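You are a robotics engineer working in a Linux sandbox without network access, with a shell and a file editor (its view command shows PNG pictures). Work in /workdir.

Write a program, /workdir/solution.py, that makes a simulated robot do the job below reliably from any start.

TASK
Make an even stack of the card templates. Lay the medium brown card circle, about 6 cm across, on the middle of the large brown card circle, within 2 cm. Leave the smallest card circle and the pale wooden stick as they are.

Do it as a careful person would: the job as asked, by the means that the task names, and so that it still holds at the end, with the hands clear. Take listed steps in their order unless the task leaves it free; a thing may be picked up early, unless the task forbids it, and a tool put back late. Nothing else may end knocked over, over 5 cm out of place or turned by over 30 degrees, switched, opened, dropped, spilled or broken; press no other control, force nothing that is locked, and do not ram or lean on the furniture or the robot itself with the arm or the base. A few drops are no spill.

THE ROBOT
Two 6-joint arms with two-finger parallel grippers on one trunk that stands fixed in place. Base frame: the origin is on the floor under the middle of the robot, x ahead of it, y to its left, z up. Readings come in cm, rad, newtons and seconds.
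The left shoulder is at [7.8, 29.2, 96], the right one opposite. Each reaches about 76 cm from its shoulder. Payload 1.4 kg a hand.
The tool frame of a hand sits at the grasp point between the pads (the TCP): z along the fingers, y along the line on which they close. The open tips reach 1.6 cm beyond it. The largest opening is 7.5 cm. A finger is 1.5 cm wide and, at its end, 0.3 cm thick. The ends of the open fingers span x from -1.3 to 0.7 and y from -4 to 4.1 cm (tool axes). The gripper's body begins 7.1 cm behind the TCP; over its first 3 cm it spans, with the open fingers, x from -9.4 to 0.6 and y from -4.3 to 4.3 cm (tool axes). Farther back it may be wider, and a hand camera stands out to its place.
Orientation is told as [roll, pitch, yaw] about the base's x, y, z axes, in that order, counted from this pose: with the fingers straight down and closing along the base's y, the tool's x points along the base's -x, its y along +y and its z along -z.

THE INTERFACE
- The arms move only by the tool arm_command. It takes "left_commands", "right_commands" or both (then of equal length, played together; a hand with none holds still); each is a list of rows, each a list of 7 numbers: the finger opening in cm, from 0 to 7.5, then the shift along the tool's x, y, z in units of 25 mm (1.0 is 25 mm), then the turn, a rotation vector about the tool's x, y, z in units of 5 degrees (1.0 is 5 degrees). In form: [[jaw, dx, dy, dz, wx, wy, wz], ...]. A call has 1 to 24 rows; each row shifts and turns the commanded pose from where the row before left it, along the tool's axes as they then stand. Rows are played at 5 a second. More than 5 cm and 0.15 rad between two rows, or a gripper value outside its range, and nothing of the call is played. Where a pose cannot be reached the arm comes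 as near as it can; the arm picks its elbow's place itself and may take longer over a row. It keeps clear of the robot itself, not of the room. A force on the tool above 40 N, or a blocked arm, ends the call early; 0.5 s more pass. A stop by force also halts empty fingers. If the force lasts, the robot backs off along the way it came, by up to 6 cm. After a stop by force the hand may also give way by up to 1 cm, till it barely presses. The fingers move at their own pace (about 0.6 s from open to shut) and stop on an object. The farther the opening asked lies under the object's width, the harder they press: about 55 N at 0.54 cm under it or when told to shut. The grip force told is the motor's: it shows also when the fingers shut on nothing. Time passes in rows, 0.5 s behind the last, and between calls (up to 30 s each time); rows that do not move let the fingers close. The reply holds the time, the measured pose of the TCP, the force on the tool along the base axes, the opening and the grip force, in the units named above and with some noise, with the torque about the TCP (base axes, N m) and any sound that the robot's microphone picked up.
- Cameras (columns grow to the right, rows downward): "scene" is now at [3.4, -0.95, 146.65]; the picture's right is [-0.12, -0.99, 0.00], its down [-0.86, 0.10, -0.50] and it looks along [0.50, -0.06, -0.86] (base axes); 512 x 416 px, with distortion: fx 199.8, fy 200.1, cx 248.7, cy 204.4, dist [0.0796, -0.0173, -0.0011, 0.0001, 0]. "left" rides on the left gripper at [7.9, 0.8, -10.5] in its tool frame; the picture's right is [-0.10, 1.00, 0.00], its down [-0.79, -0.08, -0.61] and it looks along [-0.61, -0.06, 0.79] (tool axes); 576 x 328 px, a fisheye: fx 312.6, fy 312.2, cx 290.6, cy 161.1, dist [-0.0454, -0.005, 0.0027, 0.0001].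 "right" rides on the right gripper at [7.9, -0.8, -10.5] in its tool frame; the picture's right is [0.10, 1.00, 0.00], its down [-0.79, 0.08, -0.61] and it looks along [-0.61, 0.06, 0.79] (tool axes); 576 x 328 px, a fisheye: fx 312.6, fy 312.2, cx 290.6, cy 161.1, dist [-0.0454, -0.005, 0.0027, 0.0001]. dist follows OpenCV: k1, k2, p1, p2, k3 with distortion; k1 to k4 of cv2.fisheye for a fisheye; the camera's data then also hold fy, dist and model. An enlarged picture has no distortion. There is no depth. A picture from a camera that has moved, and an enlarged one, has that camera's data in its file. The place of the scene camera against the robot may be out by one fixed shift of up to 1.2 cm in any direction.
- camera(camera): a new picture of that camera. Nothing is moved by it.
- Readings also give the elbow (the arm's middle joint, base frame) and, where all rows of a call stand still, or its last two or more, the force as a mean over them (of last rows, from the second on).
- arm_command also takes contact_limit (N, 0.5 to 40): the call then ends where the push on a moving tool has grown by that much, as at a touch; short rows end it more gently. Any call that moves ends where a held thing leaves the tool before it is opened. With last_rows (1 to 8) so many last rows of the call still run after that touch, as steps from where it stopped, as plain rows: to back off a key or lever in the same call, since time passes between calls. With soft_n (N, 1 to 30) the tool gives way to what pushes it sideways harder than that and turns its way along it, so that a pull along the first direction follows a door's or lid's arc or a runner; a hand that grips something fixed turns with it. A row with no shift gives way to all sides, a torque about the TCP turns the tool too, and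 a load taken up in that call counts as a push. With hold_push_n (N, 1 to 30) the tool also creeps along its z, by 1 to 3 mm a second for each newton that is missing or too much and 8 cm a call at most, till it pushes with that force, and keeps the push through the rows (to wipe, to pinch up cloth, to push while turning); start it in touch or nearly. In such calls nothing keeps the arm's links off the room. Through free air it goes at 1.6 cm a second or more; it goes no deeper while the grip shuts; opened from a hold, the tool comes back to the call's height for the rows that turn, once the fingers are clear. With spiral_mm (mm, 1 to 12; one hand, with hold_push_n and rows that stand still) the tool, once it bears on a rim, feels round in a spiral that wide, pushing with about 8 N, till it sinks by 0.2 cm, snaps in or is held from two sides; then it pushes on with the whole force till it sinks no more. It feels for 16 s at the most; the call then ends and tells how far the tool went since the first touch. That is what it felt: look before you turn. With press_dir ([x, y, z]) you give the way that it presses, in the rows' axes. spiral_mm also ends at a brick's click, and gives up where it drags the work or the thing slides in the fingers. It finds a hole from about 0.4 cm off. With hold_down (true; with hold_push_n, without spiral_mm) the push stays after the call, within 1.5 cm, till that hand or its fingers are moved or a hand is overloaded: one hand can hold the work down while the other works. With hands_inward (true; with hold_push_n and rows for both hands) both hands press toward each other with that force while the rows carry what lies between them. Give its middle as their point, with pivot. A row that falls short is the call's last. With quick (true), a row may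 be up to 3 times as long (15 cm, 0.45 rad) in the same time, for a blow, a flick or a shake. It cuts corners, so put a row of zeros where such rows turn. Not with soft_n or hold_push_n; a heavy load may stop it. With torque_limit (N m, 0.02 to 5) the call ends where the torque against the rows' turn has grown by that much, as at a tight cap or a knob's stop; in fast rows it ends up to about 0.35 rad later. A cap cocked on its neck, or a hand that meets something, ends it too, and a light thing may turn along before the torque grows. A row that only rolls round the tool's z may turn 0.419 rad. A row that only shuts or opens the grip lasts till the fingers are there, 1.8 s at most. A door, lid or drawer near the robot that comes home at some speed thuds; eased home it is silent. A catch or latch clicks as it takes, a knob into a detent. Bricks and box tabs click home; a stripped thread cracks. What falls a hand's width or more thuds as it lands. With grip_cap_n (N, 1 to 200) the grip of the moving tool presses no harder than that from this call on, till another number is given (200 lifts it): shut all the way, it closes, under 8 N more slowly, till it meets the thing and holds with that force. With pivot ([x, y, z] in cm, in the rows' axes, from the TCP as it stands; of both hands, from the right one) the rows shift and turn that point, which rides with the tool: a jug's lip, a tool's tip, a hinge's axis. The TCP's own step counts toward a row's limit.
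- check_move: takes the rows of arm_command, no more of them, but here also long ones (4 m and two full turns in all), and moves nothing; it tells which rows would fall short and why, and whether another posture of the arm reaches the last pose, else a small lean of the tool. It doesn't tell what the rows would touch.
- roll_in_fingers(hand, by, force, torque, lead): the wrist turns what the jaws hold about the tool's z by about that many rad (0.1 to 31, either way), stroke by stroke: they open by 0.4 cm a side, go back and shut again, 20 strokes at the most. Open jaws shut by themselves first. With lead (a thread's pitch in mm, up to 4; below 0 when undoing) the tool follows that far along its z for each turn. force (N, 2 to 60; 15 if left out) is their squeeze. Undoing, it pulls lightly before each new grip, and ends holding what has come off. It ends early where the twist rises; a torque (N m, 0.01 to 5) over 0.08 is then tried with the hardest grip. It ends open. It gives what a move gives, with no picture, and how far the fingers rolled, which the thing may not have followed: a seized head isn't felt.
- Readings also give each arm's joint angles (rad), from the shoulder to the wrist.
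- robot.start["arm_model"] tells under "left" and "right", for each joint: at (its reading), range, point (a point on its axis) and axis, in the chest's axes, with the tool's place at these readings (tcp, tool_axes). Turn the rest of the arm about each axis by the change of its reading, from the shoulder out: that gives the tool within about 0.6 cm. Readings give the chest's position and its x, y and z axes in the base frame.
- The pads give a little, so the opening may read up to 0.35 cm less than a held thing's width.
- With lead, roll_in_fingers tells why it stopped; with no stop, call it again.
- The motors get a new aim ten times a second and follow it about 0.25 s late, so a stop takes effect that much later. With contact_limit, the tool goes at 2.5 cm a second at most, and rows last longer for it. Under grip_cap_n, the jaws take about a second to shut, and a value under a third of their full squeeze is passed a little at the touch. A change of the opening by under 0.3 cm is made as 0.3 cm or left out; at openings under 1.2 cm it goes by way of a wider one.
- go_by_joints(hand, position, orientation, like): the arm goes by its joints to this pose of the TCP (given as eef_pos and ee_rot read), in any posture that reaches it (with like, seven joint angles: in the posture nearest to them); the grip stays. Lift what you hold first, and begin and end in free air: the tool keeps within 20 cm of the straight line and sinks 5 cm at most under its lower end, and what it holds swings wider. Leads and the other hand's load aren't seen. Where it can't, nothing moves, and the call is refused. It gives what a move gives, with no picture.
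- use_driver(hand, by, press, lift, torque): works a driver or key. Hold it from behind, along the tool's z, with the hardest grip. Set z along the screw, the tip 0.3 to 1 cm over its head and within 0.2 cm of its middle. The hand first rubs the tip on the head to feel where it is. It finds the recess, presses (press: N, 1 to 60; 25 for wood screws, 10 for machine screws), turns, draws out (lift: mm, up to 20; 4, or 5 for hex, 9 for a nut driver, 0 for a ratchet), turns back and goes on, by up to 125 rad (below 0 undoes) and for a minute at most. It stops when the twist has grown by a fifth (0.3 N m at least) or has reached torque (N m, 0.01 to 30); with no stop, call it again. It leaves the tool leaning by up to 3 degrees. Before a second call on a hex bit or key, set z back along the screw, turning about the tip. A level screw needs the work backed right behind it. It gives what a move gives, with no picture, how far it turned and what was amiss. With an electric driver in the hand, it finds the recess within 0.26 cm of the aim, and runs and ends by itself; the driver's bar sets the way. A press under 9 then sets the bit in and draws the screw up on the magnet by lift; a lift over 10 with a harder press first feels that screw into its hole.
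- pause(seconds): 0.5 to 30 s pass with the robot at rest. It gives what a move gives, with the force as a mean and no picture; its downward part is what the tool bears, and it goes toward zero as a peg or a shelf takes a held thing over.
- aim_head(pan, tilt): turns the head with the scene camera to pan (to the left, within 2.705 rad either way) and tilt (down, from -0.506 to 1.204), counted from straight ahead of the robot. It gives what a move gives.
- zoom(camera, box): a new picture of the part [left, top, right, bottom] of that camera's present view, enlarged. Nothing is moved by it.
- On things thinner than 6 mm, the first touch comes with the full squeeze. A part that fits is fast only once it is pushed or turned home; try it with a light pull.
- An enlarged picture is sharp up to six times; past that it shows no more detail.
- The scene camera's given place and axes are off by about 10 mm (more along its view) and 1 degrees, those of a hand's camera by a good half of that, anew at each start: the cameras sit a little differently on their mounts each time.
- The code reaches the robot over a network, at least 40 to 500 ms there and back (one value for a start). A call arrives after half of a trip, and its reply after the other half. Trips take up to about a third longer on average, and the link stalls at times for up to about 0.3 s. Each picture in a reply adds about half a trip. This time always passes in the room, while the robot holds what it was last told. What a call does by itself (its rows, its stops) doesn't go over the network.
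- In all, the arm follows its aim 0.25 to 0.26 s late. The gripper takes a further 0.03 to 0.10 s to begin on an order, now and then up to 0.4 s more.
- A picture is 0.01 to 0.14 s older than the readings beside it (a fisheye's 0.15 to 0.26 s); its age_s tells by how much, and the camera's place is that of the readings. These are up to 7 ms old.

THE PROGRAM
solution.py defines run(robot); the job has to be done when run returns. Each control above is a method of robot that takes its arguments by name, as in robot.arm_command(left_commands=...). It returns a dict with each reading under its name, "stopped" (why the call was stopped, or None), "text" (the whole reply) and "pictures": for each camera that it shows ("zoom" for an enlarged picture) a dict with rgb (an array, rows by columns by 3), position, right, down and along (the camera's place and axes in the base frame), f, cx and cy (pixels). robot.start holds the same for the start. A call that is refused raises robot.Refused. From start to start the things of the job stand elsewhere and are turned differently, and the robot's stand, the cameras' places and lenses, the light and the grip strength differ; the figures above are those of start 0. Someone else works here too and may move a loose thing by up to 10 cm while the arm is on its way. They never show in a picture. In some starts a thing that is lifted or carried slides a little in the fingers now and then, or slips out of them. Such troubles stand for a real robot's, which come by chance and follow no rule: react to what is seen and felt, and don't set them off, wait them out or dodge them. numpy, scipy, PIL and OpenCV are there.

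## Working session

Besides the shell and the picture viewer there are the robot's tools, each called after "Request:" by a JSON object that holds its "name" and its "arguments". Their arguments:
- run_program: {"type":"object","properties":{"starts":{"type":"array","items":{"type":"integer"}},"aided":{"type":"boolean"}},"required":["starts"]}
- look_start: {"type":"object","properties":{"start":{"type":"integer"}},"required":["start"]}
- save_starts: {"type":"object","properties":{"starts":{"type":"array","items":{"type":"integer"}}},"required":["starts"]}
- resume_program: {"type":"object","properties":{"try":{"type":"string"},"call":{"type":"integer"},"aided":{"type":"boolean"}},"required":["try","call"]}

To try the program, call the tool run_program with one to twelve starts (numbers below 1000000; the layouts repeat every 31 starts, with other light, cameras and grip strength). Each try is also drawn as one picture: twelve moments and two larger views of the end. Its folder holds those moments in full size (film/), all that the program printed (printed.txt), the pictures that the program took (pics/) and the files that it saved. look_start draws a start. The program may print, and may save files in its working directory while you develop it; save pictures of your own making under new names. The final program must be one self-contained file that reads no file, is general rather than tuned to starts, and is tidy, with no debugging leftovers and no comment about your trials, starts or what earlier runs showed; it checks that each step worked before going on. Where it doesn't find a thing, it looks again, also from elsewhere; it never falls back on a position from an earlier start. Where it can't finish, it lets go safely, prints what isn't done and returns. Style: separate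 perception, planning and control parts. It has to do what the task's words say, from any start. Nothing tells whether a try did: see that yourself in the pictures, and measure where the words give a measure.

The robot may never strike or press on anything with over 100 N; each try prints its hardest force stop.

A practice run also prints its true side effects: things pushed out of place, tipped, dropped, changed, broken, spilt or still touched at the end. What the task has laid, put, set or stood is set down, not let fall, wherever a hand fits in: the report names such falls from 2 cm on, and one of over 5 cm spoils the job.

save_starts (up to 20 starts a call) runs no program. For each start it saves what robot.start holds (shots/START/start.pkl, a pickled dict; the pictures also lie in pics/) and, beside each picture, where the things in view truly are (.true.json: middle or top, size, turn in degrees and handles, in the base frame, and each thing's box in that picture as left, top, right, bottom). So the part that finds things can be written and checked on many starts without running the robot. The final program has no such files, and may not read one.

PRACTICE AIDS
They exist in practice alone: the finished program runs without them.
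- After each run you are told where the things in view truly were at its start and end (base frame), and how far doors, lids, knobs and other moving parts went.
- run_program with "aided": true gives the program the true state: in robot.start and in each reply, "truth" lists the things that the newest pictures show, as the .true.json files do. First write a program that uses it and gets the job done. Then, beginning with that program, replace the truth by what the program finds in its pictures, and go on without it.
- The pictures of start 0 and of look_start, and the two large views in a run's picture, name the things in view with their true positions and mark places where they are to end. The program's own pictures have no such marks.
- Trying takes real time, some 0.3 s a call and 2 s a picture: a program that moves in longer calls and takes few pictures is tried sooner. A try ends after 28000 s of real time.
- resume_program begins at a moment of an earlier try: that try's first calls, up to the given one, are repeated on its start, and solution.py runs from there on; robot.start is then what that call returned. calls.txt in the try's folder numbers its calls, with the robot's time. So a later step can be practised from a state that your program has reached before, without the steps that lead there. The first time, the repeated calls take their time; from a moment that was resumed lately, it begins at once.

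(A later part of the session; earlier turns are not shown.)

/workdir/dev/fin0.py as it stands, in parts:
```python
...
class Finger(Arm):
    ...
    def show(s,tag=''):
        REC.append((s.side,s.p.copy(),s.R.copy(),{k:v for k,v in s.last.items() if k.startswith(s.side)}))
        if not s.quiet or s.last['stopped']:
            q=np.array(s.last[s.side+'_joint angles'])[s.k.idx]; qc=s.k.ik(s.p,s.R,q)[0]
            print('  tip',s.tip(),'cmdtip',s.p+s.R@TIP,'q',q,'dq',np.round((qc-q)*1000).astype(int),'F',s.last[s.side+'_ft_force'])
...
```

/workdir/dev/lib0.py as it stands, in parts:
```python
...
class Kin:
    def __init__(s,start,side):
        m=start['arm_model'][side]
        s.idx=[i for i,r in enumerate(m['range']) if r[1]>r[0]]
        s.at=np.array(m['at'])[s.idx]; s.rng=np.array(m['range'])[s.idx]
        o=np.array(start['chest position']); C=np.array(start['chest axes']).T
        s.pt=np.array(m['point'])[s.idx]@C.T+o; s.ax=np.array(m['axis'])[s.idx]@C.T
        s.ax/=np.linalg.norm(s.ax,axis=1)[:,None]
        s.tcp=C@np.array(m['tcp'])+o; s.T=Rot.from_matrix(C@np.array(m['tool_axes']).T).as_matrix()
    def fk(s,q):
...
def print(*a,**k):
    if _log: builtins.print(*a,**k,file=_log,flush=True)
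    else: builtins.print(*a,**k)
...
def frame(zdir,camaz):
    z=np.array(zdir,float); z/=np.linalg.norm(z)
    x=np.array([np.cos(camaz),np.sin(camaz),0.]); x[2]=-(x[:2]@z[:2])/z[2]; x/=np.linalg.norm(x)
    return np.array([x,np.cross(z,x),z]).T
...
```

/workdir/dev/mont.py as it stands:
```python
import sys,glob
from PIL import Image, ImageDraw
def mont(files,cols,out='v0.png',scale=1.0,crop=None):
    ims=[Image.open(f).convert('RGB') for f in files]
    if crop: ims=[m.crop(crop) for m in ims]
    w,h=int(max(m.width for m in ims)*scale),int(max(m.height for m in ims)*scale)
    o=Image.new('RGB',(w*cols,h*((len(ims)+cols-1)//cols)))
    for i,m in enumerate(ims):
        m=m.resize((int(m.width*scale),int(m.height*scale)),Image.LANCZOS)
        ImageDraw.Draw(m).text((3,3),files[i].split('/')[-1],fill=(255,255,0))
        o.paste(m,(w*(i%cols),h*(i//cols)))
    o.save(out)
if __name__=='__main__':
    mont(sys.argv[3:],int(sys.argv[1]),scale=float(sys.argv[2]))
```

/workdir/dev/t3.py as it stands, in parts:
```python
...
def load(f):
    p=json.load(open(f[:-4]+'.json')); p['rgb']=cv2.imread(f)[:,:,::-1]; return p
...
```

Request:
{"name": "resume_program", "arguments": {"try": "018_start1", "call": 63, "aided": true}}

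```text
start 1: the program ran to its end; ended at 94 s after 8 calls; force stops 0; side effects: none; picture: runs/020_start1/film.png
truly, at the start (base frame, cm): medium card circle middle [45.5, -5.7, 75.3], its own corners [[43.3, -3.5, 75.3], [43.3, -7.8, 75.3], [47.6, -7.8, 75.3], [47.7, -3.5, 75.3]], 100% lying open; large card circle middle [33.0, -15.0, 75.3], its own corners [[27.3, -9.3, 75.3], [27.3, -20.7, 75.3], [38.7, -20.7, 75.3], [38.7, -9.3, 75.3]], 100% lying open; wooden stuffing stick middle [54.2, -9.8, 75.9], turned 89.0 degrees; small card circle middle [49.6, -11.1, 75.3], its own corners [[48.2, -9.7, 75.3], [48.2, -12.5, 75.3], [50.9, -12.5, 75.3], [50.9, -9.7, 75.3]], 100% lying open; lilac felt sheet middle [31.4, 6.4, 75.4], its own corners [[21.8, 17.4, 75.3], [19.7, -4.2, 75.1], [40.6, -6.7, 75.4], [39.8, 19.8, 75.4]], 100% lying open; pink felt sheet middle [32.2, 17.8, 75.4], its own corners [[20.7, 26.0, 75.1], [19.6, 12.8, 75.1], [39.0, 5.4, 75.5], [42.0, 32.1, 75.2]], 100% lying open; metal ruler middle [36.1, -28.3, 75.1], turned 14.0 degrees; cutting mat middle [39.6, 0.6, 75.1], turned -90.0 degrees; short pencil middle [44.5, 4.5, 75.7], turned -78.0 degrees; purple felt offcut middle [50.6, 12.2, 75.5], its own corners [[47.3, 22.8, 75.4], [45.4, 2.1, 75.4], [57.5, -1.3, 75.4], [50.2, 25.2, 75.3]], 100% lying open; small white felt dot middle [36.5, -38.5, 75.1], its own corners [[35.1, -37.1, 75.1], [35.1, -39.9, 75.1], [37.9, -39.9, 75.1], [37.9, -37.1, 75.1]], 100% lying open; pink felt circle middle [30.0, -37.5, 75.1], its own corners [[27.9, -35.4, 75.1], [27.9, -39.6, 75.1], [32.1, -39.6, 75.1], [32.1, -35.4, 75.1]], 100% lying open; drawing compass middle [55.1, 14.9, 75.7], turned -90.0 degrees; doll leg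 middle [47.4, 29.6, 77.1], turned to -0.0 degrees (shut -12.0, open 85.0); pink felt circle middle [22.8, -38.0, 75.1], its own corners [[20.7, -35.9, 75.1], [20.7, -40.1, 75.1], [24.9, -40.1, 75.1], [24.9, -35.9, 75.1]], 100% lying open; blue felt offcut middle [37.1, 36.1, 75.1], its own corners [[27.6, 31.6, 75.1], [25.5, 26.8, 75.1], [43.6, 28.7, 75.1], [44.7, 54.1, 75.1]], 100% lying open
truly, at the end (base frame, cm): medium card circle middle [34.7, -14.2, 75.4], its own corners [[32.2, -12.4, 75.4], [32.9, -16.6, 75.4], [37.2, -16.0, 75.4], [36.5, -11.7, 75.4]], 100% lying open; large card circle middle [34.3, -13.8, 75.3], its own corners [[28.7, -8.1, 75.3], [28.6, -19.5, 75.3], [40.0, -19.6, 75.3], [40.1, -8.2, 75.3]], 100% lying open; wooden stuffing stick middle [54.2, -9.8, 75.9], turned 89.0 degrees; small card circle middle [49.6, -11.1, 75.3], its own corners [[48.2, -9.7, 75.3], [48.2, -12.5, 75.3], [50.9, -12.5, 75.3], [50.9, -9.7, 75.3]], 100% lying open; pink felt circle middle [30.0, -37.5, 75.1], its own corners [[27.9, -35.4, 75.1], [27.9, -39.6, 75.1], [32.1, -39.6, 75.1], [32.1, -35.4, 75.1]], 100% lying open; pink felt circle middle [22.8, -38.0, 75.1], its own corners [[20.7, -35.9, 75.1], [20.7, -40.1, 75.1], [24.9, -40.1, 75.1], [24.9, -35.9, 75.1]], 100% lying open; metal ruler middle [36.1, -28.3, 75.1], turned 14.0 degrees; blue felt offcut middle [37.1, 36.1, 75.1], its own corners [[27.6, 31.6, 75.1], [25.5, 26.8, 75.1], [43.6, 28.7, 75.1], [44.7, 54.1, 75.1]], 100% lying open; small white felt dot middle [36.5, -38.5, 75.1], its own corners [[35.1, -37.1, 75.1], [35.1, -39.9, 75.1], [37.9, -39.9, 75.1], [37.9, -37.1, 75.1]], 100% lying open; lilac felt circle middle [30.0, -44.5, 75.1], its own corners [[27.9, -42.4, 75.1], [27.9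, -46.6, 75.1], [32.1, -46.6, 75.1], [32.1, -42.4, 75.1]], 100% lying open; lilac felt circle middle [22.8, -45.0, 75.1], its own corners [[20.7, -42.9, 75.1], [20.7, -47.1, 75.1], [24.9, -47.1, 75.1], [24.9, -42.9, 75.1]], 100% lying open; doll ear middle [49.5, 49.0, 97.3], turned to 1.0 degrees (shut -60.0, open 60.0); pink felt sheet middle [32.2, 17.8, 75.4], its own corners [[20.7, 26.0, 75.1], [19.6, 12.8, 75.1], [39.0, 5.4, 75.5], [42.0, 32.1, 75.2]], 100% lying open; rolled felt strip middle [35.7, 46.9, 76.3], its own corners [[37.3, 46.2, 77.4], [36.4, 45.6, 75.2], [34.5, 48.0, 75.4], [35.3, 48.6, 77.5]], 30% lying open; near doll arm middle [46.5, 44.5, 81.7], turned to 0.0 degrees (shut -40.0, open 170.0); light felt leaf middle [36.5, -47.1, 75.1], its own corners [[35.1, -44.5, 75.1], [35.8, -48.4, 75.1], [37.8, -49.5, 75.1], [37.2, -45.6, 75.1]], 100% lying open
truly, parts that move: doll leg turns from -12 (shut) to 85 (open) degrees: -0 at the start, -0 to -0 on the way, -0 at the end; doll ear turns from -60 (shut) to 60 (open) degrees: 0.1 at the start, 0.1 to 1 on the way, 1 at the end; near doll arm turns from -40 (shut) to 170 (open) degrees: 0 at the start, 0 to 0 on the way, 0 at the end
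```

```bash
cd /workdir; ls runs | tail -5; cat runs/019_start2/log.txt; python3 dev/mont.py 4 0.6 $(ls runs/019*/pics/*zoom.png | awk 'NR%3!=0') $(ls runs/020*/pics/*zoom.png | tail -2)
```

```text
018_start1
019_start10
019_start2
019_start7
020_start1
1.1 [27.35, 31.97, 99.98] [-0.002, -0.005, 0.002] None
2.5 [27.44, -32.12, 99.92] [-0.012, -0.007, -0.002] None
3.9 []
wide 99.65918972920706 (416, 512, 3)
near 52.42529156577394 (416, 512, 3)
top 31.965042195912517 (416, 512, 3)
[27.21, 31.92, 99.92] [0.0, -0.001, 0.0]
```

View /workdir/v0.png

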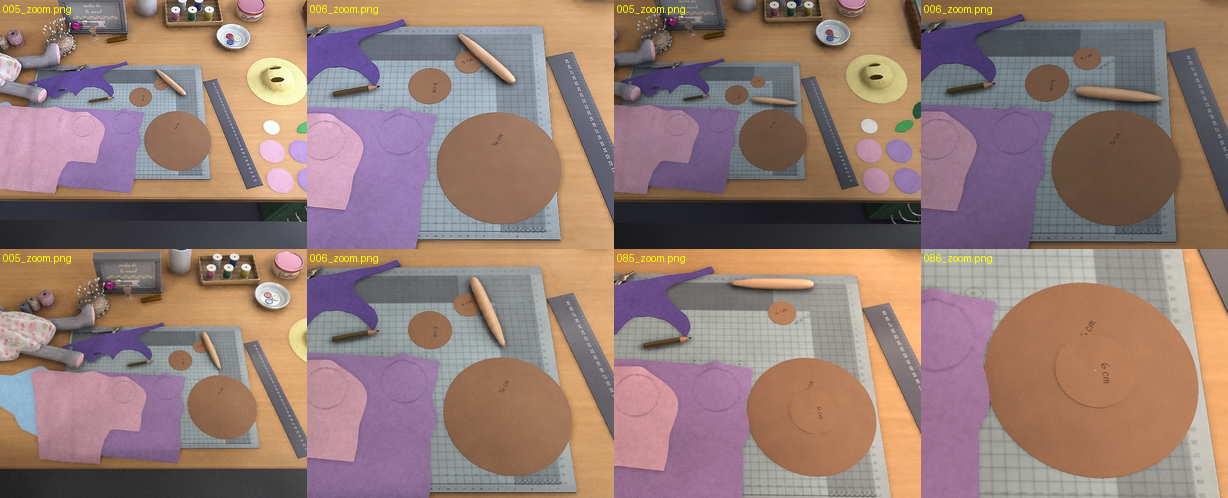

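```bash
cd /workdir; grep -rhoi ".\{0,100\}\(out of reach\|would meet\|fell short\|falls short\).\{0,200\}" runs/*/log.txt runs/*/printed.txt | cut -c1-330 | sort | uniq | head -8; python3 - <<'E'
import pickle
o=pickle.load(open('/workdir/runs/019_start2/survey.pkl','rb')); print(o['near'].keys(), {k:v for k,v in o['near']['pictures']['zoom'].items() if k!='rgb'})
E
```

```text
   SHORT : [14.81, -25.12, 121.11]|right hand out of reach, approached as far as the arm can: row 1 (row 1: the arm would meet the robot's body; short by 0.4 cm and 0.0 rad)|right joints allow a turn about the tool's z of: [0.0, -1.745]|
   SHORT : [14.81, -25.12, 121.11]|right hand out of reach, approached as far as the arm can: row 2 (row 2: the arm would meet the robot's body; short by 0.3 cm and 0.0 rad)|right joints allow a turn about the tool's z of: [0.0, -1.745]|
   SHORT : [18.79, -22.58, 119.08]|right hand out of reach, approached as far as the arm can: row 6 (row 6: the arm would meet the other arm; short by 0.7 cm and 0.0 rad)|right joints allow a turn about the tool's z of: [0.0, -1.047]|
   SHORT : [20.1, -21.39, 118.09]|right hand out of reach, approached as far as the arm can: row 1 (row 1: the arm would meet the other arm; short by 0.4 cm and 0.0 rad)|right joints allow a turn about the tool's z of: [0.349, 0.0]|
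   SHORT : [20.11, -21.39, 118.0]|right hand out of reach, approached as far as the arm can: row 1 (row 1: the arm would meet the other arm; short by 0.4 cm and 0.0 rad)|right joints allow a turn about the tool's z of: [0.349, 0.0]|
   SHORT : [20.11, -21.39, 118.0]|right hand out of reach, approached as far as the arm can: row 3 (row 3: the arm would meet the other arm; short by 0.3 cm and 0.0 rad)|right joints allow a turn about the tool's z of: [0.349, 0.0]|
right hand out of reach, approached as far as the arm can: row 8 (row 8: joint 4 at its end (1 is at the shoulder); short by 2.9 cm and 0.0 rad)
dict_keys(['stopped', '3.98 times; it has an f, cx and cy of its own', 'truth', 'pictures']) {'position': array([  3.4 ,   0.  , 146.59]), 'right': array([ 1.e-04, -1.e+00,  0.e+00]), 'down': array([-8.671e-01, -1.000e-04, -4.981e-01]), 'along': array([ 0.4981,  0.    , -0.8671]), 'f': 1008.8, 'cx': 308.0, 'cy': 207.3, 'age_s': 0.071}
```

```bash
cd /workdir; cat > dev/main.py <<'E'
"""Stack the medium card circle on the middle of the large one.

Card this thin cannot be pinched up, so it is slid with the shut fingertips.
Pressing on its trailing rim lifts its leading rim a little; brought against the
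large card at a slant, that rim rides up. The other hand then holds the large
card still while the medium one is slid to its middle.

Lengths are in cm, forces in N, angles in rad. A place on the work surface is a
complex number x + iy in the base frame, and a direction is one of length 1.
"""
import copy
import itertools
from dataclasses import dataclass

import cv2
import numpy as np
from scipy.ndimage import gaussian_filter, gaussian_filter1d, map_coordinates
from scipy.optimize import least_squares
from scipy.spatial.transform import Rotation

MEDIUM_RADIUS = 3.0         # roughly, from the task; the pictures give the real sizes
BENCH_HEIGHT = 75.3         # roughly; the hand cameras and touch give the real height
CENTRED = 1.2               # the task allows 2 cm
TIP = np.array([0.2, 0.0, 1.6])     # end of the shut fingers, in the tool frame
UP = np.array([0.0, 0.0, 1.0])


class Setback(Exception):
    """A step did not work: let go, look again and start from what is there."""


def xyz(place, height=0.0):
    place = np.asarray(place)
    return np.stack([place.real, place.imag, np.full(place.shape, float(height))], axis=-1)


def flat(point):
    return complex(point[0], point[1])


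def towards(vector):
    return vector / max(abs(vector), 1e-9)


def turn(degrees):
    return np.exp(1j * np.radians(degrees))


def rotation(vector):
    return cv2.Rodrigues(np.asarray(vector, float))[0]


# ---------------------------------------------------------------- perception

@dataclass(frozen=True)
class Disc:
    centre: complex
    radius: float

    def at(self, centre):
        return Disc(complex(centre), self.radius)

    def overlap(self, other):
        """How far the two rims reach into each other; negative for a gap."""
        return self.radius + other.radius - abs(self.centre - other.centre)


class Grid:
    """A square of evenly spaced places on the work surface."""

    def __init__(self, centre, half, cell):
        steps = np.arange(-round(half / cell), round(half / cell) + 1) * cell
        self.cell = cell
        self.places = centre + steps[None, :] + 1j * steps[:, None]

    def lookup(self, image, places):
        index = (np.asarray(places) - self.places[0, 0]) / self.cell
        return map_coordinates(image, [index.imag, index.real], order=1)

    def peak(self, image, around, reach):
        image = np.where(abs(self.places - around) <= reach, image, -np.inf)
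        best = np.unravel_index(image.argmax(), image.shape)
        return image[best], self.places[best]


class View:
    """A picture, its camera, and the height at which the cards lie in it."""

    def __init__(self, picture, height=BENCH_HEIGHT):
        smooth = cv2.GaussianBlur(picture["rgb"].astype(np.float32), (0, 0), 0.7)
        red, green, blue = np.log(smooth + 4).transpose(2, 0, 1)
        self.warmth = red - blue
        self.tint = green - (red + blue) / 2
        self.light = (red + green + blue) / 3
        self.height = height
        self.origin = np.array(picture["position"], float)
        self.axes = np.array([picture[axis] for axis in ("right", "down", "along")], float)
        self.lens = np.array([[picture["f"], 0, picture["cx"]],
                              [0, picture.get("fy", picture["f"]), picture["cy"]], [0, 0, 1.0]])
        self.distortion = np.array(picture.get("dist", np.zeros(5)), float)
        self.model = cv2.fisheye if picture.get("model") == "fisheye" else cv2

    def turned(self, vector, pivot, height):
        """The same picture with its camera turned about pivot."""
        view, matrix = copy.copy(self), rotation(vector)
        view.origin = pivot + matrix @ (self.origin - pivot)
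        view.axes = self.axes @ matrix.T
        view.height = height
        return view

    def pixels(self, points):
        local = (np.reshape(points, (-1, 3)) - self.origin) @ self.axes.T
        pixels = self.model.projectPoints(local[None], np.zeros(3), np.zeros(3),
                                          self.lens, self.distortion)[0].reshape(-1, 2)
        pixels[local[:, 2] < 1] = -1e3
        return pixels.reshape(np.shape(points)[:-1] + (2,))

    def ray(self, pixel):
        ideal = self.model.undistortPoints(np.array([[pixel]], float), self.lens, self.distortion)
        ray = np.append(ideal, 1.0) @ self.axes
        return ray / np.linalg.norm(ray)

    def surface_pixels(self, places):
        return self.pixels(xyz(places, self.height))

    def from_above(self, grid):
        """Warmth, tint and light at the grid's places; NaN outside the picture."""
        pixels = self.surface_pixels(grid.places)
        return [sample(channel, pixels) for channel in (self.warmth, self.tint, self.light)]


def sample(channel, pixels):
    return cv2.remap(channel, pixels.astype(np.float32), None, cv2.INTER_LINEAR,
                     borderMode=cv2.BORDER_CONSTANT, borderValue=np.nan)


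def spot_disc(view, around, reach, radii, beside=None):
    """Roughly, the brown disc of one of these radii that stands out most."""
    grid = Grid(around, reach + 1.3 * max(radii), min(radii) / 18)
    brown = np.nan_to_num(np.clip((view.from_above(grid)[0] - 0.15) / 0.4, 0, 1), nan=0.5)
    if beside:
        brown[abs(grid.places - beside.centre) < beside.radius + 0.2] = 0.5
    found = []
    for radius in radii:
        spread = abs(Grid(0, 1.25 * radius, grid.cell).places) / radius
        inner, outer = (spread > 0.75) & (spread < 0.97), (spread > 1.03) & (spread < 1.25)
        contrast = cv2.filter2D(brown, -1, inner / inner.sum() - outer / outer.sum())
        found.append((*grid.peak(contrast, around, reach), radius))
    _, centre, radius = max(found, key=lambda entry: entry[0])
    return Disc(centre, radius)


SPOKES = turn(np.arange(0, 360, 3))


def rim_pixels(view, disc, window):
    """Where brown ends near the disc's rim: the spokes that show it, the pixels, the normals."""
    rim = view.surface_pixels(disc.centre + disc.radius * SPOKES)
    along = view.surface_pixels(disc.centre + disc.radius * SPOKES * turn(1)) - rim
    normals = np.c_[-along[:, 1], along[:, 0]] / (np.linalg.norm(along, axis=1)[:, None] + 1e-9)
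    offsets = np.arange(-window - 4, window + 4.1, 0.25)
    lines = rim[:, None] + normals[:, None] * offsets[None, :, None]
    warmth, light = sample(view.warmth, lines), sample(view.light, lines)
    slope = gaussian_filter1d(np.nan_to_num(warmth), 3, axis=1, order=1)
    side = 16
    rows, edge = np.arange(len(SPOKES)), slope[:, side:-side].argmin(axis=1) + side
    shown = ((warmth[rows, edge - side] - warmth[rows, edge + side] > 0.3)
             & (light[rows, edge - side] - light[rows, edge + side] < 0.5))
    return SPOKES[shown], lines[rows, edge][shown], normals[shown]


def fit_rims(model, values, spreads):
    """Fit the values of model, which maps them to (view, discs), to the rims in the picture.

    Returns the values and, for each disc, the share of its rim that agrees with them."""
    prior = values = np.array(values, float)
    for window, tolerance in ((12, 4.0), (8, 2.0), (4, 0.8), (3, 0.6)):
        view, discs = model(values)
        rims = [rim_pixels(view, disc, window) for disc in discs]

        def misses(trial):
            view, discs = model(trial)
            return [((view.surface_pixels(disc.centre + disc.radius * spokes) - pixels) * normals).sum(1)
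                    if len(spokes) else np.zeros(0)
                    for disc, (spokes, pixels, normals) in zip(discs, rims)]

        def residuals(trial):
            return np.concatenate([*misses(trial), tolerance * (trial - prior) / spreads])

        values = least_squares(residuals, values, loss="cauchy", f_scale=tolerance, x_scale=spreads).x
    return values, [np.sum(abs(miss) < 1.2) / len(SPOKES) for miss in misses(values)]


def measure_disc(view, rough):
    """The disc's exact place and size, or None if its rim does not show."""
    def model(values):
        return view, [Disc(flat(values), values[2])]

    values, (support,) = fit_rims(model, [rough.centre.real, rough.centre.imag, rough.radius], np.ones(3))
    return model(values)[1][0] if support > 0.35 else None


def find_outline(view, large, expected, reach):
    """The medium card on the large one, from the thin shadow along its rim, or None."""
    grid = Grid(expected.centre, reach + expected.radius + 0.5, 0.05)
    warmth, _, light = view.from_above(grid)
    on_large = (abs(grid.places - large.centre) < large.radius) & (warmth > 0.3)
    on_large = cv2.erode(on_large.astype(np.uint8), np.ones((11, 11))) > 0
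    if not on_large.any():
        return None
    xx, xy, yy = (gaussian_filter(np.nan_to_num(light), 1.6, order=order)
                  for order in ((0, 2), (1, 1), (2, 0)))
    line = xx - yy + 2j * xy        # across a dark line: its phase is twice the normal's angle
    line = on_large * line / (abs(line) + 3 * np.median(abs(line[on_large])) + 1e-9)
    offsets = Grid(0, expected.radius + 0.3, grid.cell).places
    ring = np.exp(-((abs(offsets) - expected.radius) / 0.07) ** 2)
    ring = ring / ring.sum() * np.exp(2j * np.angle(offsets))
    match = cv2.filter2D(line.real, -1, ring.real) + cv2.filter2D(line.imag, -1, ring.imag)
    score, centre = grid.peak(match, expected.centre, reach)
    return expected.at(centre) if score > 0.1 else None


def find_fingertip(view, guess):
    """The pixel of the shut fingers' apex; they rise dark from the picture's lower edge."""
    column, row = np.round(guess).astype(int)
    half = 35
    patch = np.exp(view.light[row - half:row + 2 * half, column - half:column + half])
    finger, ground = np.median(patch[-10:, half - 12:half + 12]), np.median(patch[:10])
    _, labels = cv2.connectedComponents((patch < finger + 0.3 * (ground - finger)).astype(np.uint8))
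    label = np.bincount(labels[-1], labels[-1] > 0).argmax()
    rows, columns = np.nonzero(labels == label)
    if label == 0 or rows.min() == 0:
        return None
    return np.array([column - half + columns[rows <= rows.min() + 1].mean(), row - half + rows.min()])


class Layout:
    """The two cards and how much room there is around them, from one view from afar."""

    def __init__(self, view, large, medium):
        self.large, self.medium = large, medium
        self.grid = Grid((large.centre + medium.centre) / 2, 24, 0.15)
        warmth, tint, light = view.from_above(self.grid)
        beyond = np.minimum(*(abs(self.grid.places - disc.centre) - disc.radius for disc in (large, medium)))
        border = (beyond > 0.4) & (beyond < 1.2)
        warmth, tint, light = (channel - np.nanmedian(channel[border]) for channel in (warmth, tint, light))
        solid = (warmth > 0.3) | (light < -1.1) | np.isnan(light)
        cloth = np.hypot(warmth, 2 * tint) > 0.3
        self.solid_distance, self.cloth_distance = (
            self._distance(mask & (beyond > 0.3)) for mask in (solid, cloth))

    def _distance(self, mask):
        mask = cv2.morphologyEx(mask.astype(np.uint8), cv2.MORPH_OPEN, np.ones((3, 3)))
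        return cv2.distanceTransform(1 - mask, cv2.DIST_L2, cv2.DIST_MASK_PRECISE) * self.grid.cell

    def room(self, places):
        """Distances to the nearest solid thing and to the nearest sheet of cloth."""
        return self.grid.lookup(self.solid_distance, places), self.grid.lookup(self.cloth_distance, places)


def find_large(view, around, reach):
    return measure_disc(view, spot_disc(view, around, reach, MEDIUM_RADIUS * np.arange(1.8, 3.7, 0.1)))


def find_medium_beside(view, large):
    sizes = MEDIUM_RADIUS * np.array([0.92, 1.0, 1.08])
    medium = measure_disc(view, spot_disc(view, large.centre, 28, sizes, beside=large))
    return medium if medium and abs(medium.radius / MEDIUM_RADIUS - 1) < 0.17 else None


def has_changed(before, after, grid, balls):
    """Whether a brown or wooden thing came or went, where the arm (as balls) hides neither view."""
    difference = abs(np.nan_to_num(before.from_above(grid)[0] - after.from_above(grid)[0]))
    rays = xyz(grid.places, after.height) - after.origin
    rays /= np.linalg.norm(rays, axis=-1, keepdims=True)
    for ball in balls:
        difference[np.linalg.norm(np.cross(rays, ball[:3] - after.origin), axis=-1) < ball[3] + 3] = 0
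    changed = cv2.erode((difference > 0.35).astype(np.uint8), np.ones((4, 4)))
    return changed.sum() * grid.cell ** 2 > 1.0


class Tracker:
    """Follows the cards in one hand's pictures, measured from that hand's own fingertip.

    The arm's readings are some degrees off, so each picture is levelled by the cards' rims."""

    def __init__(self, layout):
        self.large, self.medium, self.height = layout.large, layout.medium, BENCH_HEIGHT
        self.bearing = towards(layout.large.centre - layout.medium.centre)
        self.tilt, self.yaw = np.zeros(2), 0.0
        self.tip_pixel = self.tip_range = self.view = None
        self.reach = 6.0

    def update(self, picture, tip, touching, follow_medium):
        view = self._anchored(View(picture, self.height), tip)
        shown = self._level(view, tip, follow_medium)
        if touching:
            self._rescale(tip)
        if follow_medium and shown and self.bearing:
            self._align(tip)
        self.reach = 2.5

    def _anchored(self, view, tip):
        """Move the camera so that the fingertip in the picture is where the arm reads it."""
        nominal = view.pixels(tip)
        seen = find_fingertip(view, nominal)
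        if seen is not None:
            self.tip_pixel = seen
        if self.tip_range is None:
            self.tip_range = np.linalg.norm(tip - view.origin)
        view.origin = tip - self.tip_range * view.ray(nominal if self.tip_pixel is None else self.tip_pixel)
        return view

    def _fit(self, view, tip, discs):
        def model(values):
            moved = [disc.at(flat(pair)) for disc, pair in zip(discs, values[3:].reshape(-1, 2))]
            return view.turned([*values[:2], self.yaw], tip, values[2]), moved

        start = [*self.tilt, self.height, *(part for disc in discs for part in xyz(disc.centre)[:2])]
        values, support = fit_rims(model, start, np.array([0.06, 0.06, 1.5] + [3.0, 3.0] * len(discs)))
        if support[0] < 0.25:
            raise Setback("the hand's camera does not show the card where it should be")
        self.tilt, self.height = values[:2], values[2]
        self.view, discs = model(values)
        return discs, support

    def _level(self, view, tip, follow_medium):
        """Level the view and place the cards; tells whether the large one was measured."""
        rough = view.turned([*self.tilt, self.yaw], tip, self.height)
        sizes = np.array([0.93, 1.0, 1.07])
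        if not follow_medium:
            guess = spot_disc(rough, self.large.centre, self.reach, self.large.radius * sizes)
            (large,), _ = self._fit(view, tip, [self.large.at(guess.centre)])
            self.medium = self.medium.at(self.medium.centre + large.centre - self.large.centre)
            self.large = large
            return True
        guess = spot_disc(rough, self.medium.centre, self.reach, self.medium.radius * sizes)
        (medium,), _ = self._fit(view, tip, [self.medium.at(guess.centre)])
        self.large = self.large.at(self.large.centre + medium.centre - self.medium.centre)
        guess = spot_disc(self.view, self.large.centre, 2.5, [self.large.radius])
        (self.medium, large), support = self._fit(view, tip, [medium, guess])
        if support[1] > 0.2:
            self.large = large
        return support[1] > 0.2

    def _rescale(self, tip):
        """The tip is on the cards: slide the camera along its ray to the tip until that shows."""
        ray = (tip - self.view.origin) / self.tip_range
        extra = (self.height - tip[2]) / ray[2]
        if abs(extra) > 2.0:
            raise Setback("the fingertip is not on the surface")
        self.tip_range += extra
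        self.height = self.view.height = tip[2]
        self.view.origin = self.view.origin - extra * ray
        self.large, self.medium = (disc.at(disc.centre - extra * flat(ray)) for disc in (self.large, self.medium))

    def _align(self, tip):
        """Turn about the vertical so that the cards bear on each other as they did from afar."""
        correction = self.bearing / towards(self.large.centre - self.medium.centre)
        self.yaw += np.angle(correction)
        self.large, self.medium = (disc.at(flat(tip) + (disc.centre - flat(tip)) * correction)
                                   for disc in (self.large, self.medium))
        self.bearing = None


# ------------------------------------------------------------------ planning

# Balls (x, y, z, radius) that cover a hand, in the tool frame.
HAND_BALLS = np.array(
    [(0, 0, 1, 0.7), (-1.2, 0, -1.5, 1.6), (-2, 0, -3.8, 2.4), (-6.3, 0, -4.3, 2.4),
     (4, 0, -11, 1.5), (8.3, 0, -11.8, 2.4)]
    + [(x, y, -6.7, 2.0) for x in (-7.8, -4.4, -1) for y in (-3.2, 0, 3.2)]
    + [(-4.4, 0, z, 3.1) for z in (-10, -13, -16)])
STANDOFF = 12.0             # a hand comes and goes along its fingers from this far back


class Chain:
    """Kinematics of one arm."""

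    def __init__(self, start, side):
        model = start["arm_model"][side]
        chest, axes = np.array(start["chest position"]), np.array(start["chest axes"])
        ranges = np.array(model["range"])
        self.moving = ranges[:, 1] > ranges[:, 0]
        self.low, self.high = ranges[self.moving].T
        self.home = np.array(model["at"])[self.moving]
        self.points = np.array(model["point"])[self.moving] @ axes + chest
        self.axes = np.array(model["axis"])[self.moving] @ axes
        self.tcp = np.array(model["tcp"]) @ axes + chest
        self.tool = Rotation.from_matrix((np.array(model["tool_axes"]) @ axes).T).as_matrix()
        self.base = flat(self.points[0])

    def forward(self, angles):
        """The TCP, the tool's axes (as columns), and each joint's point and axis."""
        matrix, shift, points, axes = np.eye(3), np.zeros(3), [], []
        for point, axis, angle in zip(self.points, self.axes, angles - self.home):
            points.append(matrix @ point + shift)
            axes.append(matrix @ axis)
            matrix = matrix @ rotation(axis / np.linalg.norm(axis) * angle)
            shift = points[-1] - matrix @ point
        return matrix @ self.tcp + shift, matrix @ self.tool, np.array(points), np.array(axes)

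    def jacobian(self, angles):
        """The fingertip's shift and turn for each joint."""
        tcp, tool, points, axes = self.forward(angles)
        return np.vstack([np.cross(axes, tcp + tool @ TIP - points).T, axes.T])

    def solve(self, tip, tool):
        """Joint angles that put the fingertip there, or None."""
        angles, weights = self.home, np.repeat([1.0, 20.0], 3)
        for _ in range(40):
            tcp, now, _, _ = self.forward(angles)
            error = weights * np.r_[tip - tcp - now @ TIP, cv2.Rodrigues(tool @ now.T)[0].ravel()]
            if np.linalg.norm(error) < 0.01:
                return angles
            jacobian = weights[:, None] * self.jacobian(angles)
            step = np.linalg.solve(jacobian.T @ jacobian + 0.5 * np.eye(6), jacobian.T @ error)
            angles = np.clip(angles + step * min(1, 0.4 / abs(step).max()), self.low, self.high)
        return None

    def at_ease(self, angles):
        """No joint is near its end and the elbow is well bent."""
        return (angles is not None and angles[2] > 0.95
                and np.minimum(angles - self.low, self.high - angles).min() > 0.12)

    def balls(self, angles):
        """Balls (x, y, z, radius) that cover the arm."""
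        tcp, tool, (_, shoulder, elbow, wrist, knuckle, _), axes = self.forward(angles)
        links = [(shoulder, elbow, 6.0), (elbow, wrist, 4.2), (wrist, knuckle, 3.5),
                 (knuckle - 2 * axes[4], knuckle + 2 * axes[4], 3.3)]
        return np.vstack([np.c_[HAND_BALLS[:, :3] @ tool.T + tcp, HAND_BALLS[:, 3]]]
                         + [np.linspace([*a, radius], [*b, radius], 7) for a, b, radius in links])


def clearance(first, second):
    between = np.linalg.norm(first[:, None, :3] - second[None, :, :3], axis=2)
    return (between - first[:, None, 3] - second[None, :, 3]).min()


def tool_axes(lean, camera_side):
    """Fingers down, their tips ahead by lean per unit of height, the camera on the given side."""
    z = xyz(lean, -1.0) / np.hypot(abs(lean), 1)
    x = xyz(camera_side, (camera_side.conjugate() * lean).real)
    x /= np.linalg.norm(x)
    return np.column_stack([x, np.cross(z, x), z])


def slope(degrees):
    return np.tan(np.radians(degrees))


def plan_slider(chain, start, goal, heading):
    """Tool axes for sliding: leaning back from the goal, the camera looking across the way."""
    outward = towards(start - chain.base)
    camera_side = min((heading * turn(75), heading * turn(-75)), key=lambda side: abs(side + outward))
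    for tilt in range(12, 50, 2):
        tool = tool_axes(heading * slope(18) + outward * slope(tilt), camera_side)
        if all(chain.at_ease(chain.solve(xyz(place, BENCH_HEIGHT + 2), tool)) for place in (start, goal)):
            return tool
    raise Setback("the medium card is out of reach")


def plan_holder(chain, large, medium, heading, other_arm):
    """A spot on the large card in line with the slide, and tool axes, clear of the other arm."""
    options = []
    for side, offset, lean, roll in itertools.product((1, -1), (0, -15, 15), (10, 18, 26), (-105, 0, 105)):
        away = side * heading * turn(offset)
        spot = large.centre + away * (large.radius - 2.0)
        if abs(spot - medium.centre) < medium.radius + 2.0:
            continue
        tool = tool_axes(-away * slope(lean), towards(chain.base - spot) * turn(roll))
        tip = xyz(spot, BENCH_HEIGHT)
        postures = [chain.solve(tip - back * tool[:, 2], tool) for back in (0, STANDOFF)]
        if all(chain.at_ease(angles) for angles in postures):
            room = min(clearance(chain.balls(angles), other_arm) for angles in postures)
            if room > 1.5:
                options.append((lean + 0.3 * abs(offset) - 10 * min(room, 4.5), spot - large.centre, tool))
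    if not options:
        raise Setback("there is no room for a hand to hold the large card")
    return min(options, key=lambda option: option[0])[1:]


@dataclass(frozen=True)
class Route:
    """Places of the medium card's centre, counted from the large card's centre."""
    via: complex
    launch: complex         # just short of the rim
    landing: complex        # just over the rim
    grip: complex           # the fingertip, counted from the medium card's centre


def plan_route(layout):
    """The way over the large card's rim that is most slanted and keeps clearest of other things."""
    large, medium = layout.large, layout.medium
    touch = large.radius + medium.radius
    start = medium.centre - large.centre

    def cost(begin, end, grip, keep_off=0.0):
        begin, end = np.broadcast_arrays(np.atleast_1d(begin), end)
        centres = np.linspace(begin, end, 20)
        solid, cloth = layout.room(large.centre + centres)
        finger = np.minimum(*layout.room(large.centre + centres + grip))
        intrusions = ((30, medium.radius + 0.5 - solid), (1.5, medium.radius - cloth),
                      (100, 1.5 - finger), (100, keep_off - abs(centres)))
        density = 0.2 + sum(weight * np.maximum(depth, 0) ** 2 for weight, depth in intrusions)
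        return density.mean(axis=0) * abs(end - begin)

    options = []
    for side in turn(np.arange(0, 360, 4)):
        launch, grip = side * (touch + 0.5), side * (medium.radius - 0.6)
        vias = Grid((start + launch) / 2, 0.75 * abs(start - launch) + 1, 0.1 * abs(start - launch) + 0.1).places
        vias = vias.ravel()
        approach = cost(start, vias, grip, touch + 0.4) + cost(vias, launch, grip, touch + 0.4)
        for slant in (-55, -40, -25, 0, 25, 40, 55):
            stroke = launch - side * turn(slant) * np.arange(0, 6, 0.05)
            landing = stroke[np.argmax(abs(stroke) < touch - 0.9)]
            total = approach.min() + cost(launch, landing, grip) + cost(landing, 0, grip) + 0.2 * (55 - abs(slant))
            options.append((total[0], Route(vias[approach.argmin()], launch, landing, grip)))
    total, route = min(options, key=lambda option: option[0])
    if total > 120:
        raise Setback("there is no free way between the cards")
    return route


# ------------------------------------------------------------------- control

STIFFNESS = np.array([80, 80, 80, 10, 10, 10]) * 100.0      # of the joints, N cm / rad
JOINT_FRICTION = np.array([40, 90, 70, 6, 5, 4])            # N cm
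CARD_FRICTION = 0.35
FINGERS_DOWN = np.diag([-1.0, 1.0, -1.0])                   # the tool's axes at orientation zero
LIGHT_PRESS, HOLDING_PRESS, CROSSING_PRESSES = 3.0, 6.0, (10.0, 12.0, 13.0)


class Hand:
    """One arm used as a single finger. Its joints are springs, so it presses by aiming past."""

    def __init__(self, robot, side):
        self.robot, self.side = robot, side
        self.chain = Chain(robot.start, side)
        self.readings = robot.start
        self.command = self.pose
        self.tool = FINGERS_DOWN
        self.force = 0.0
        self.low = False

    @property
    def pose(self):
        matrix = Rotation.from_euler("xyz", self.readings[f"{self.side}_ee_rot"]).as_matrix()
        return np.array(self.readings[f"{self.side}_eef_pos"]), matrix @ FINGERS_DOWN

    @property
    def tip(self):
        tcp, tool = self.pose
        return tcp + tool @ TIP

    @property
    def place(self):
        return flat(self.tip)

    @property
    def angles(self):
        return np.array(self.readings[f"{self.side}_joint angles"])[self.chain.moving]

    def picture(self):
        return self.robot.camera(camera=self.side)["pictures"][self.side]

    def _check(self, reply):
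        self.readings = reply
        if reply["stopped"] or "out of reach" in reply["text"]:
            self.command, self.force = self.pose, 0.0
            raise Setback(f"the {self.side} arm was held up: {reply['stopped'] or 'out of reach'}")

    def _move(self, tcp, tool, step, rest=0):
        """Move the command straight to this pose, fingers shut, by at most step in a row."""
        now, axes = self.command
        twist = Rotation.from_matrix(axes.T @ tool).as_rotvec()
        count = max(1, int(np.ceil(max(np.linalg.norm(tcp - now) / step, np.linalg.norm(twist) / 0.1))))
        rows = [[0.0, *((axes @ rotation(twist * row / count)).T @ (tcp - now) / count / 2.5).tolist(),
                 *(np.degrees(twist / count) / 5).tolist()] for row in range(count)] + [[0.0] * 7] * rest
        self.command = tcp, tool
        for first in range(0, len(rows), 24):
            self._check(self.robot.arm_command(**{f"{self.side}_commands": rows[first:first + 24]}))

    def _aim(self, tip, force=np.zeros(3), motion=np.zeros(3), step=0.5, rest=0):
        """Command the pose that holds the tip there, exerting force while moving along motion."""
        angles = self.chain.solve(tip, self.tool)
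        if angles is None:
            raise Setback(f"the {self.side} hand cannot reach that far")
        jacobian = self.chain.jacobian(angles)
        rates = np.linalg.solve(jacobian, np.r_[motion, 0, 0, 0])
        torques = jacobian[:3].T @ force + JOINT_FRICTION * np.tanh(rates / 0.003)
        self._move(*self.chain.forward(angles + torques / STIFFNESS)[:2], step, rest)

    def travel(self, tip, tool):
        """A long move through free air."""
        tcp = tip - tool @ TIP
        orientation = Rotation.from_matrix(tool @ FINGERS_DOWN).as_euler("xyz")
        try:
            reply = self.robot.go_by_joints(hand=self.side, position=tcp.tolist(), orientation=orientation.tolist())
        except self.robot.Refused as refusal:
            raise Setback(f"the {self.side} arm cannot get there: {refusal}") from None
        self.command, self.tool = (tcp, tool), tool
        self._check(reply)

    def come_near(self, place, tool):
        self.travel(xyz(place, BENCH_HEIGHT) - STANDOFF * tool[:, 2], tool)
        self._move(*self.command, step=1.0, rest=3)
        self.low = True

    def hover(self, place, height):
        """Bring the tip there; returns by how much the aim had to be shifted sideways."""
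        target, trim = xyz(place, height), 0j
        motion = (target - self.tip) / max(1.0, np.linalg.norm(target - self.tip))
        for _ in range(3):
            self._aim(target + xyz(trim), motion=motion, step=2.0, rest=1)
            if abs(place - self.place) < 0.15:
                break
            trim += place - self.place
        return trim

    def land(self, place, height, force):
        """Set the tip down on the surface, which is expected at about this height."""
        trim = self.hover(place, height + 1.3)
        for _ in range(4):
            before = self.tip[2]
            tcp, tool = self.command
            self._move(tcp - 0.4 * UP, tool, step=0.4)
            if self.tip[2] < height + 0.8 and before - self.tip[2] < 0.1:
                break
        for _ in range(6):
            before = self.tip[2]
            self._aim(xyz(place + trim / 2, before), -force * UP, -0.5 * UP, rest=1)
            if before - self.tip[2] < 0.15:
                self.force = force
                return
        raise Setback(f"the {self.side} fingertip found no surface")

    def press(self, force):
        self._aim(self.tip, -force * UP)
        self.force = force

    def drag(self, shift, stride=2.0):
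        """Slide what lies under the tip by shift, keeping up the press."""
        goal, heading, trim = self.place + shift, towards(shift), 0j
        for _ in range(int(abs(shift) / stride) + 6):
            left = goal - self.place
            if abs(left) < 0.2 or (left / heading).real < 0.05:
                return
            direction = xyz(towards(left))
            waypoint = self.place + towards(left) * min(abs(left), stride)
            self._aim(xyz(waypoint + trim, self.tip[2]), self.force * (CARD_FRICTION * direction - UP),
                      direction, step=0.4)
            trim += 0.7 * (waypoint - self.place)
            if abs(trim) > 4.0:
                raise Setback(f"the {self.side} fingertip is stuck")

    def lift(self, by=1.5):
        """Take the sideways load off first, or the card would follow."""
        tip = self.tip
        if self.force:
            self._aim(tip, -UP, step=1.0)
            self.force = 0.0
        self._aim(tip + by * UP, motion=UP, step=1.0)

    def back_off(self):
        """Let go and draw back from the surface, whatever happened before."""
        if not self.low:
            return
        try:
            self.lift(2.0)
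        except Setback as setback:
            print(setback)
        for _ in range(4):
            missing = BENCH_HEIGHT + 10 - self.tip[2]
            if missing < 1:
                break
            tcp, tool = self.command
            try:
                self._move(tcp - min(missing, 10) * self.pose[1][:, 2], tool, step=2.0)
            except Setback as setback:
                print(setback)
        self.low = False

    def park(self, swing=0.0):
        """Wait beside the work, out of the head camera's way."""
        outward = turn(np.sign(self.chain.base.imag) * (5 + swing))
        self.travel(xyz(self.chain.base + 21 * outward, BENCH_HEIGHT + 23), tool_axes(0j, -outward))


# ------------------------------------------------------------------- the job

WORK_AREA, WORK_REACH = 42 + 0j, 30.0       # what both hands can reach
ROUNDS = 9


class Job:
    def __init__(self, robot):
        self.robot = robot
        self.left, self.right = Hand(robot, "left"), Hand(robot, "right")
        self.medium_radius = MEDIUM_RADIUS
        self.large_home = None
        self.crossings = 0
        self.reference = None

    def run(self):
        """Returns what is left undone, or None."""
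        for rounds_left in range(ROUNDS, -1, -1):
            try:
                layout = self.survey()
                miss = abs(layout.medium.centre - layout.large.centre)
                strayed = self.strayed(layout.large)
                if miss < (CENTRED if rounds_left else 1.8) and not (strayed and rounds_left):
                    print(f"The medium card lies {miss:.1f} cm from the middle of the large one.")
                    return None
                undone = f"the medium card is {miss:.1f} cm from the middle of the large one"
                if rounds_left and strayed and (miss < CENTRED or abs(strayed) > 2.5):
                    self.move_large(layout, -strayed)
                elif rounds_left:
                    self.stack(layout)
            except Setback as setback:
                undone = str(setback)
                print(f"Setback: {setback}.")
            finally:
                for hand in sorted((self.left, self.right), key=lambda hand: -hand.force):
                    hand.back_off()
        return undone

    def strayed(self, large):
        """How far this work has pushed the large card, if that is worth undoing."""
        if self.large_home is None or abs(large.centre - self.large_home) > 5.0:
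            self.large_home = large.centre
        shift = large.centre - self.large_home
        return shift if abs(shift) > 1.2 else 0

    # Looking from afar

    def zoom(self, scene, centre, half):
        """An enlarged head camera view of the square about centre."""
        corners = scene.surface_pixels(centre + half * np.array([1, -1, 1j, -1j]))
        rows, columns = scene.light.shape
        box = np.clip([corners.min(axis=0), corners.max(axis=0)], 0, [columns, rows])
        return View(self.robot.zoom(camera="scene", box=box.astype(int).ravel().tolist())["pictures"]["zoom"])

    def survey(self):
        """Park the arms and find both cards, from other angles too if need be."""
        for swing, pan in ((0, 0.0), (25, 0.4), (25, -0.4)):
            for hand in (self.left, self.right):
                hand.park(swing)
            self.robot.aim_head(pan=pan, tilt=1.05)
            scene = View(self.robot.camera(camera="scene")["pictures"]["scene"])
            wide = self.zoom(scene, WORK_AREA * np.exp(0.5j * pan), WORK_REACH)
            large = find_large(wide, WORK_AREA, WORK_REACH)
            if not large:
                continue
            medium = find_medium_beside(wide, large)
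            if medium:
                self.medium_radius = medium.radius
            else:
                close = self.zoom(scene, large.centre, large.radius + 2)
                medium = find_outline(close, large, Disc(large.centre, self.medium_radius), large.radius)
            if medium:
                self.reference = scene, wide, WORK_AREA * np.exp(0.5j * pan)
                return Layout(wide, large, medium)
        raise Setback("the two cards are not both to be seen")

    def check_undisturbed(self, layout, hand):
        scene, before, centre = self.reference
        if has_changed(before, self.zoom(scene, centre, WORK_REACH), layout.grid, hand.chain.balls(hand.angles)):
            raise Setback("something was moved")

    # Working with a fingertip

    @staticmethod
    def look(hand, tracker, follow_medium):
        tracker.update(hand.picture(), hand.tip, hand.force > 0, follow_medium)

    def touch(self, hand, tool, layout, on_medium, offset, tolerance):
        """Set the fingertip on a card, at offset from its centre; returns the hand's tracker."""
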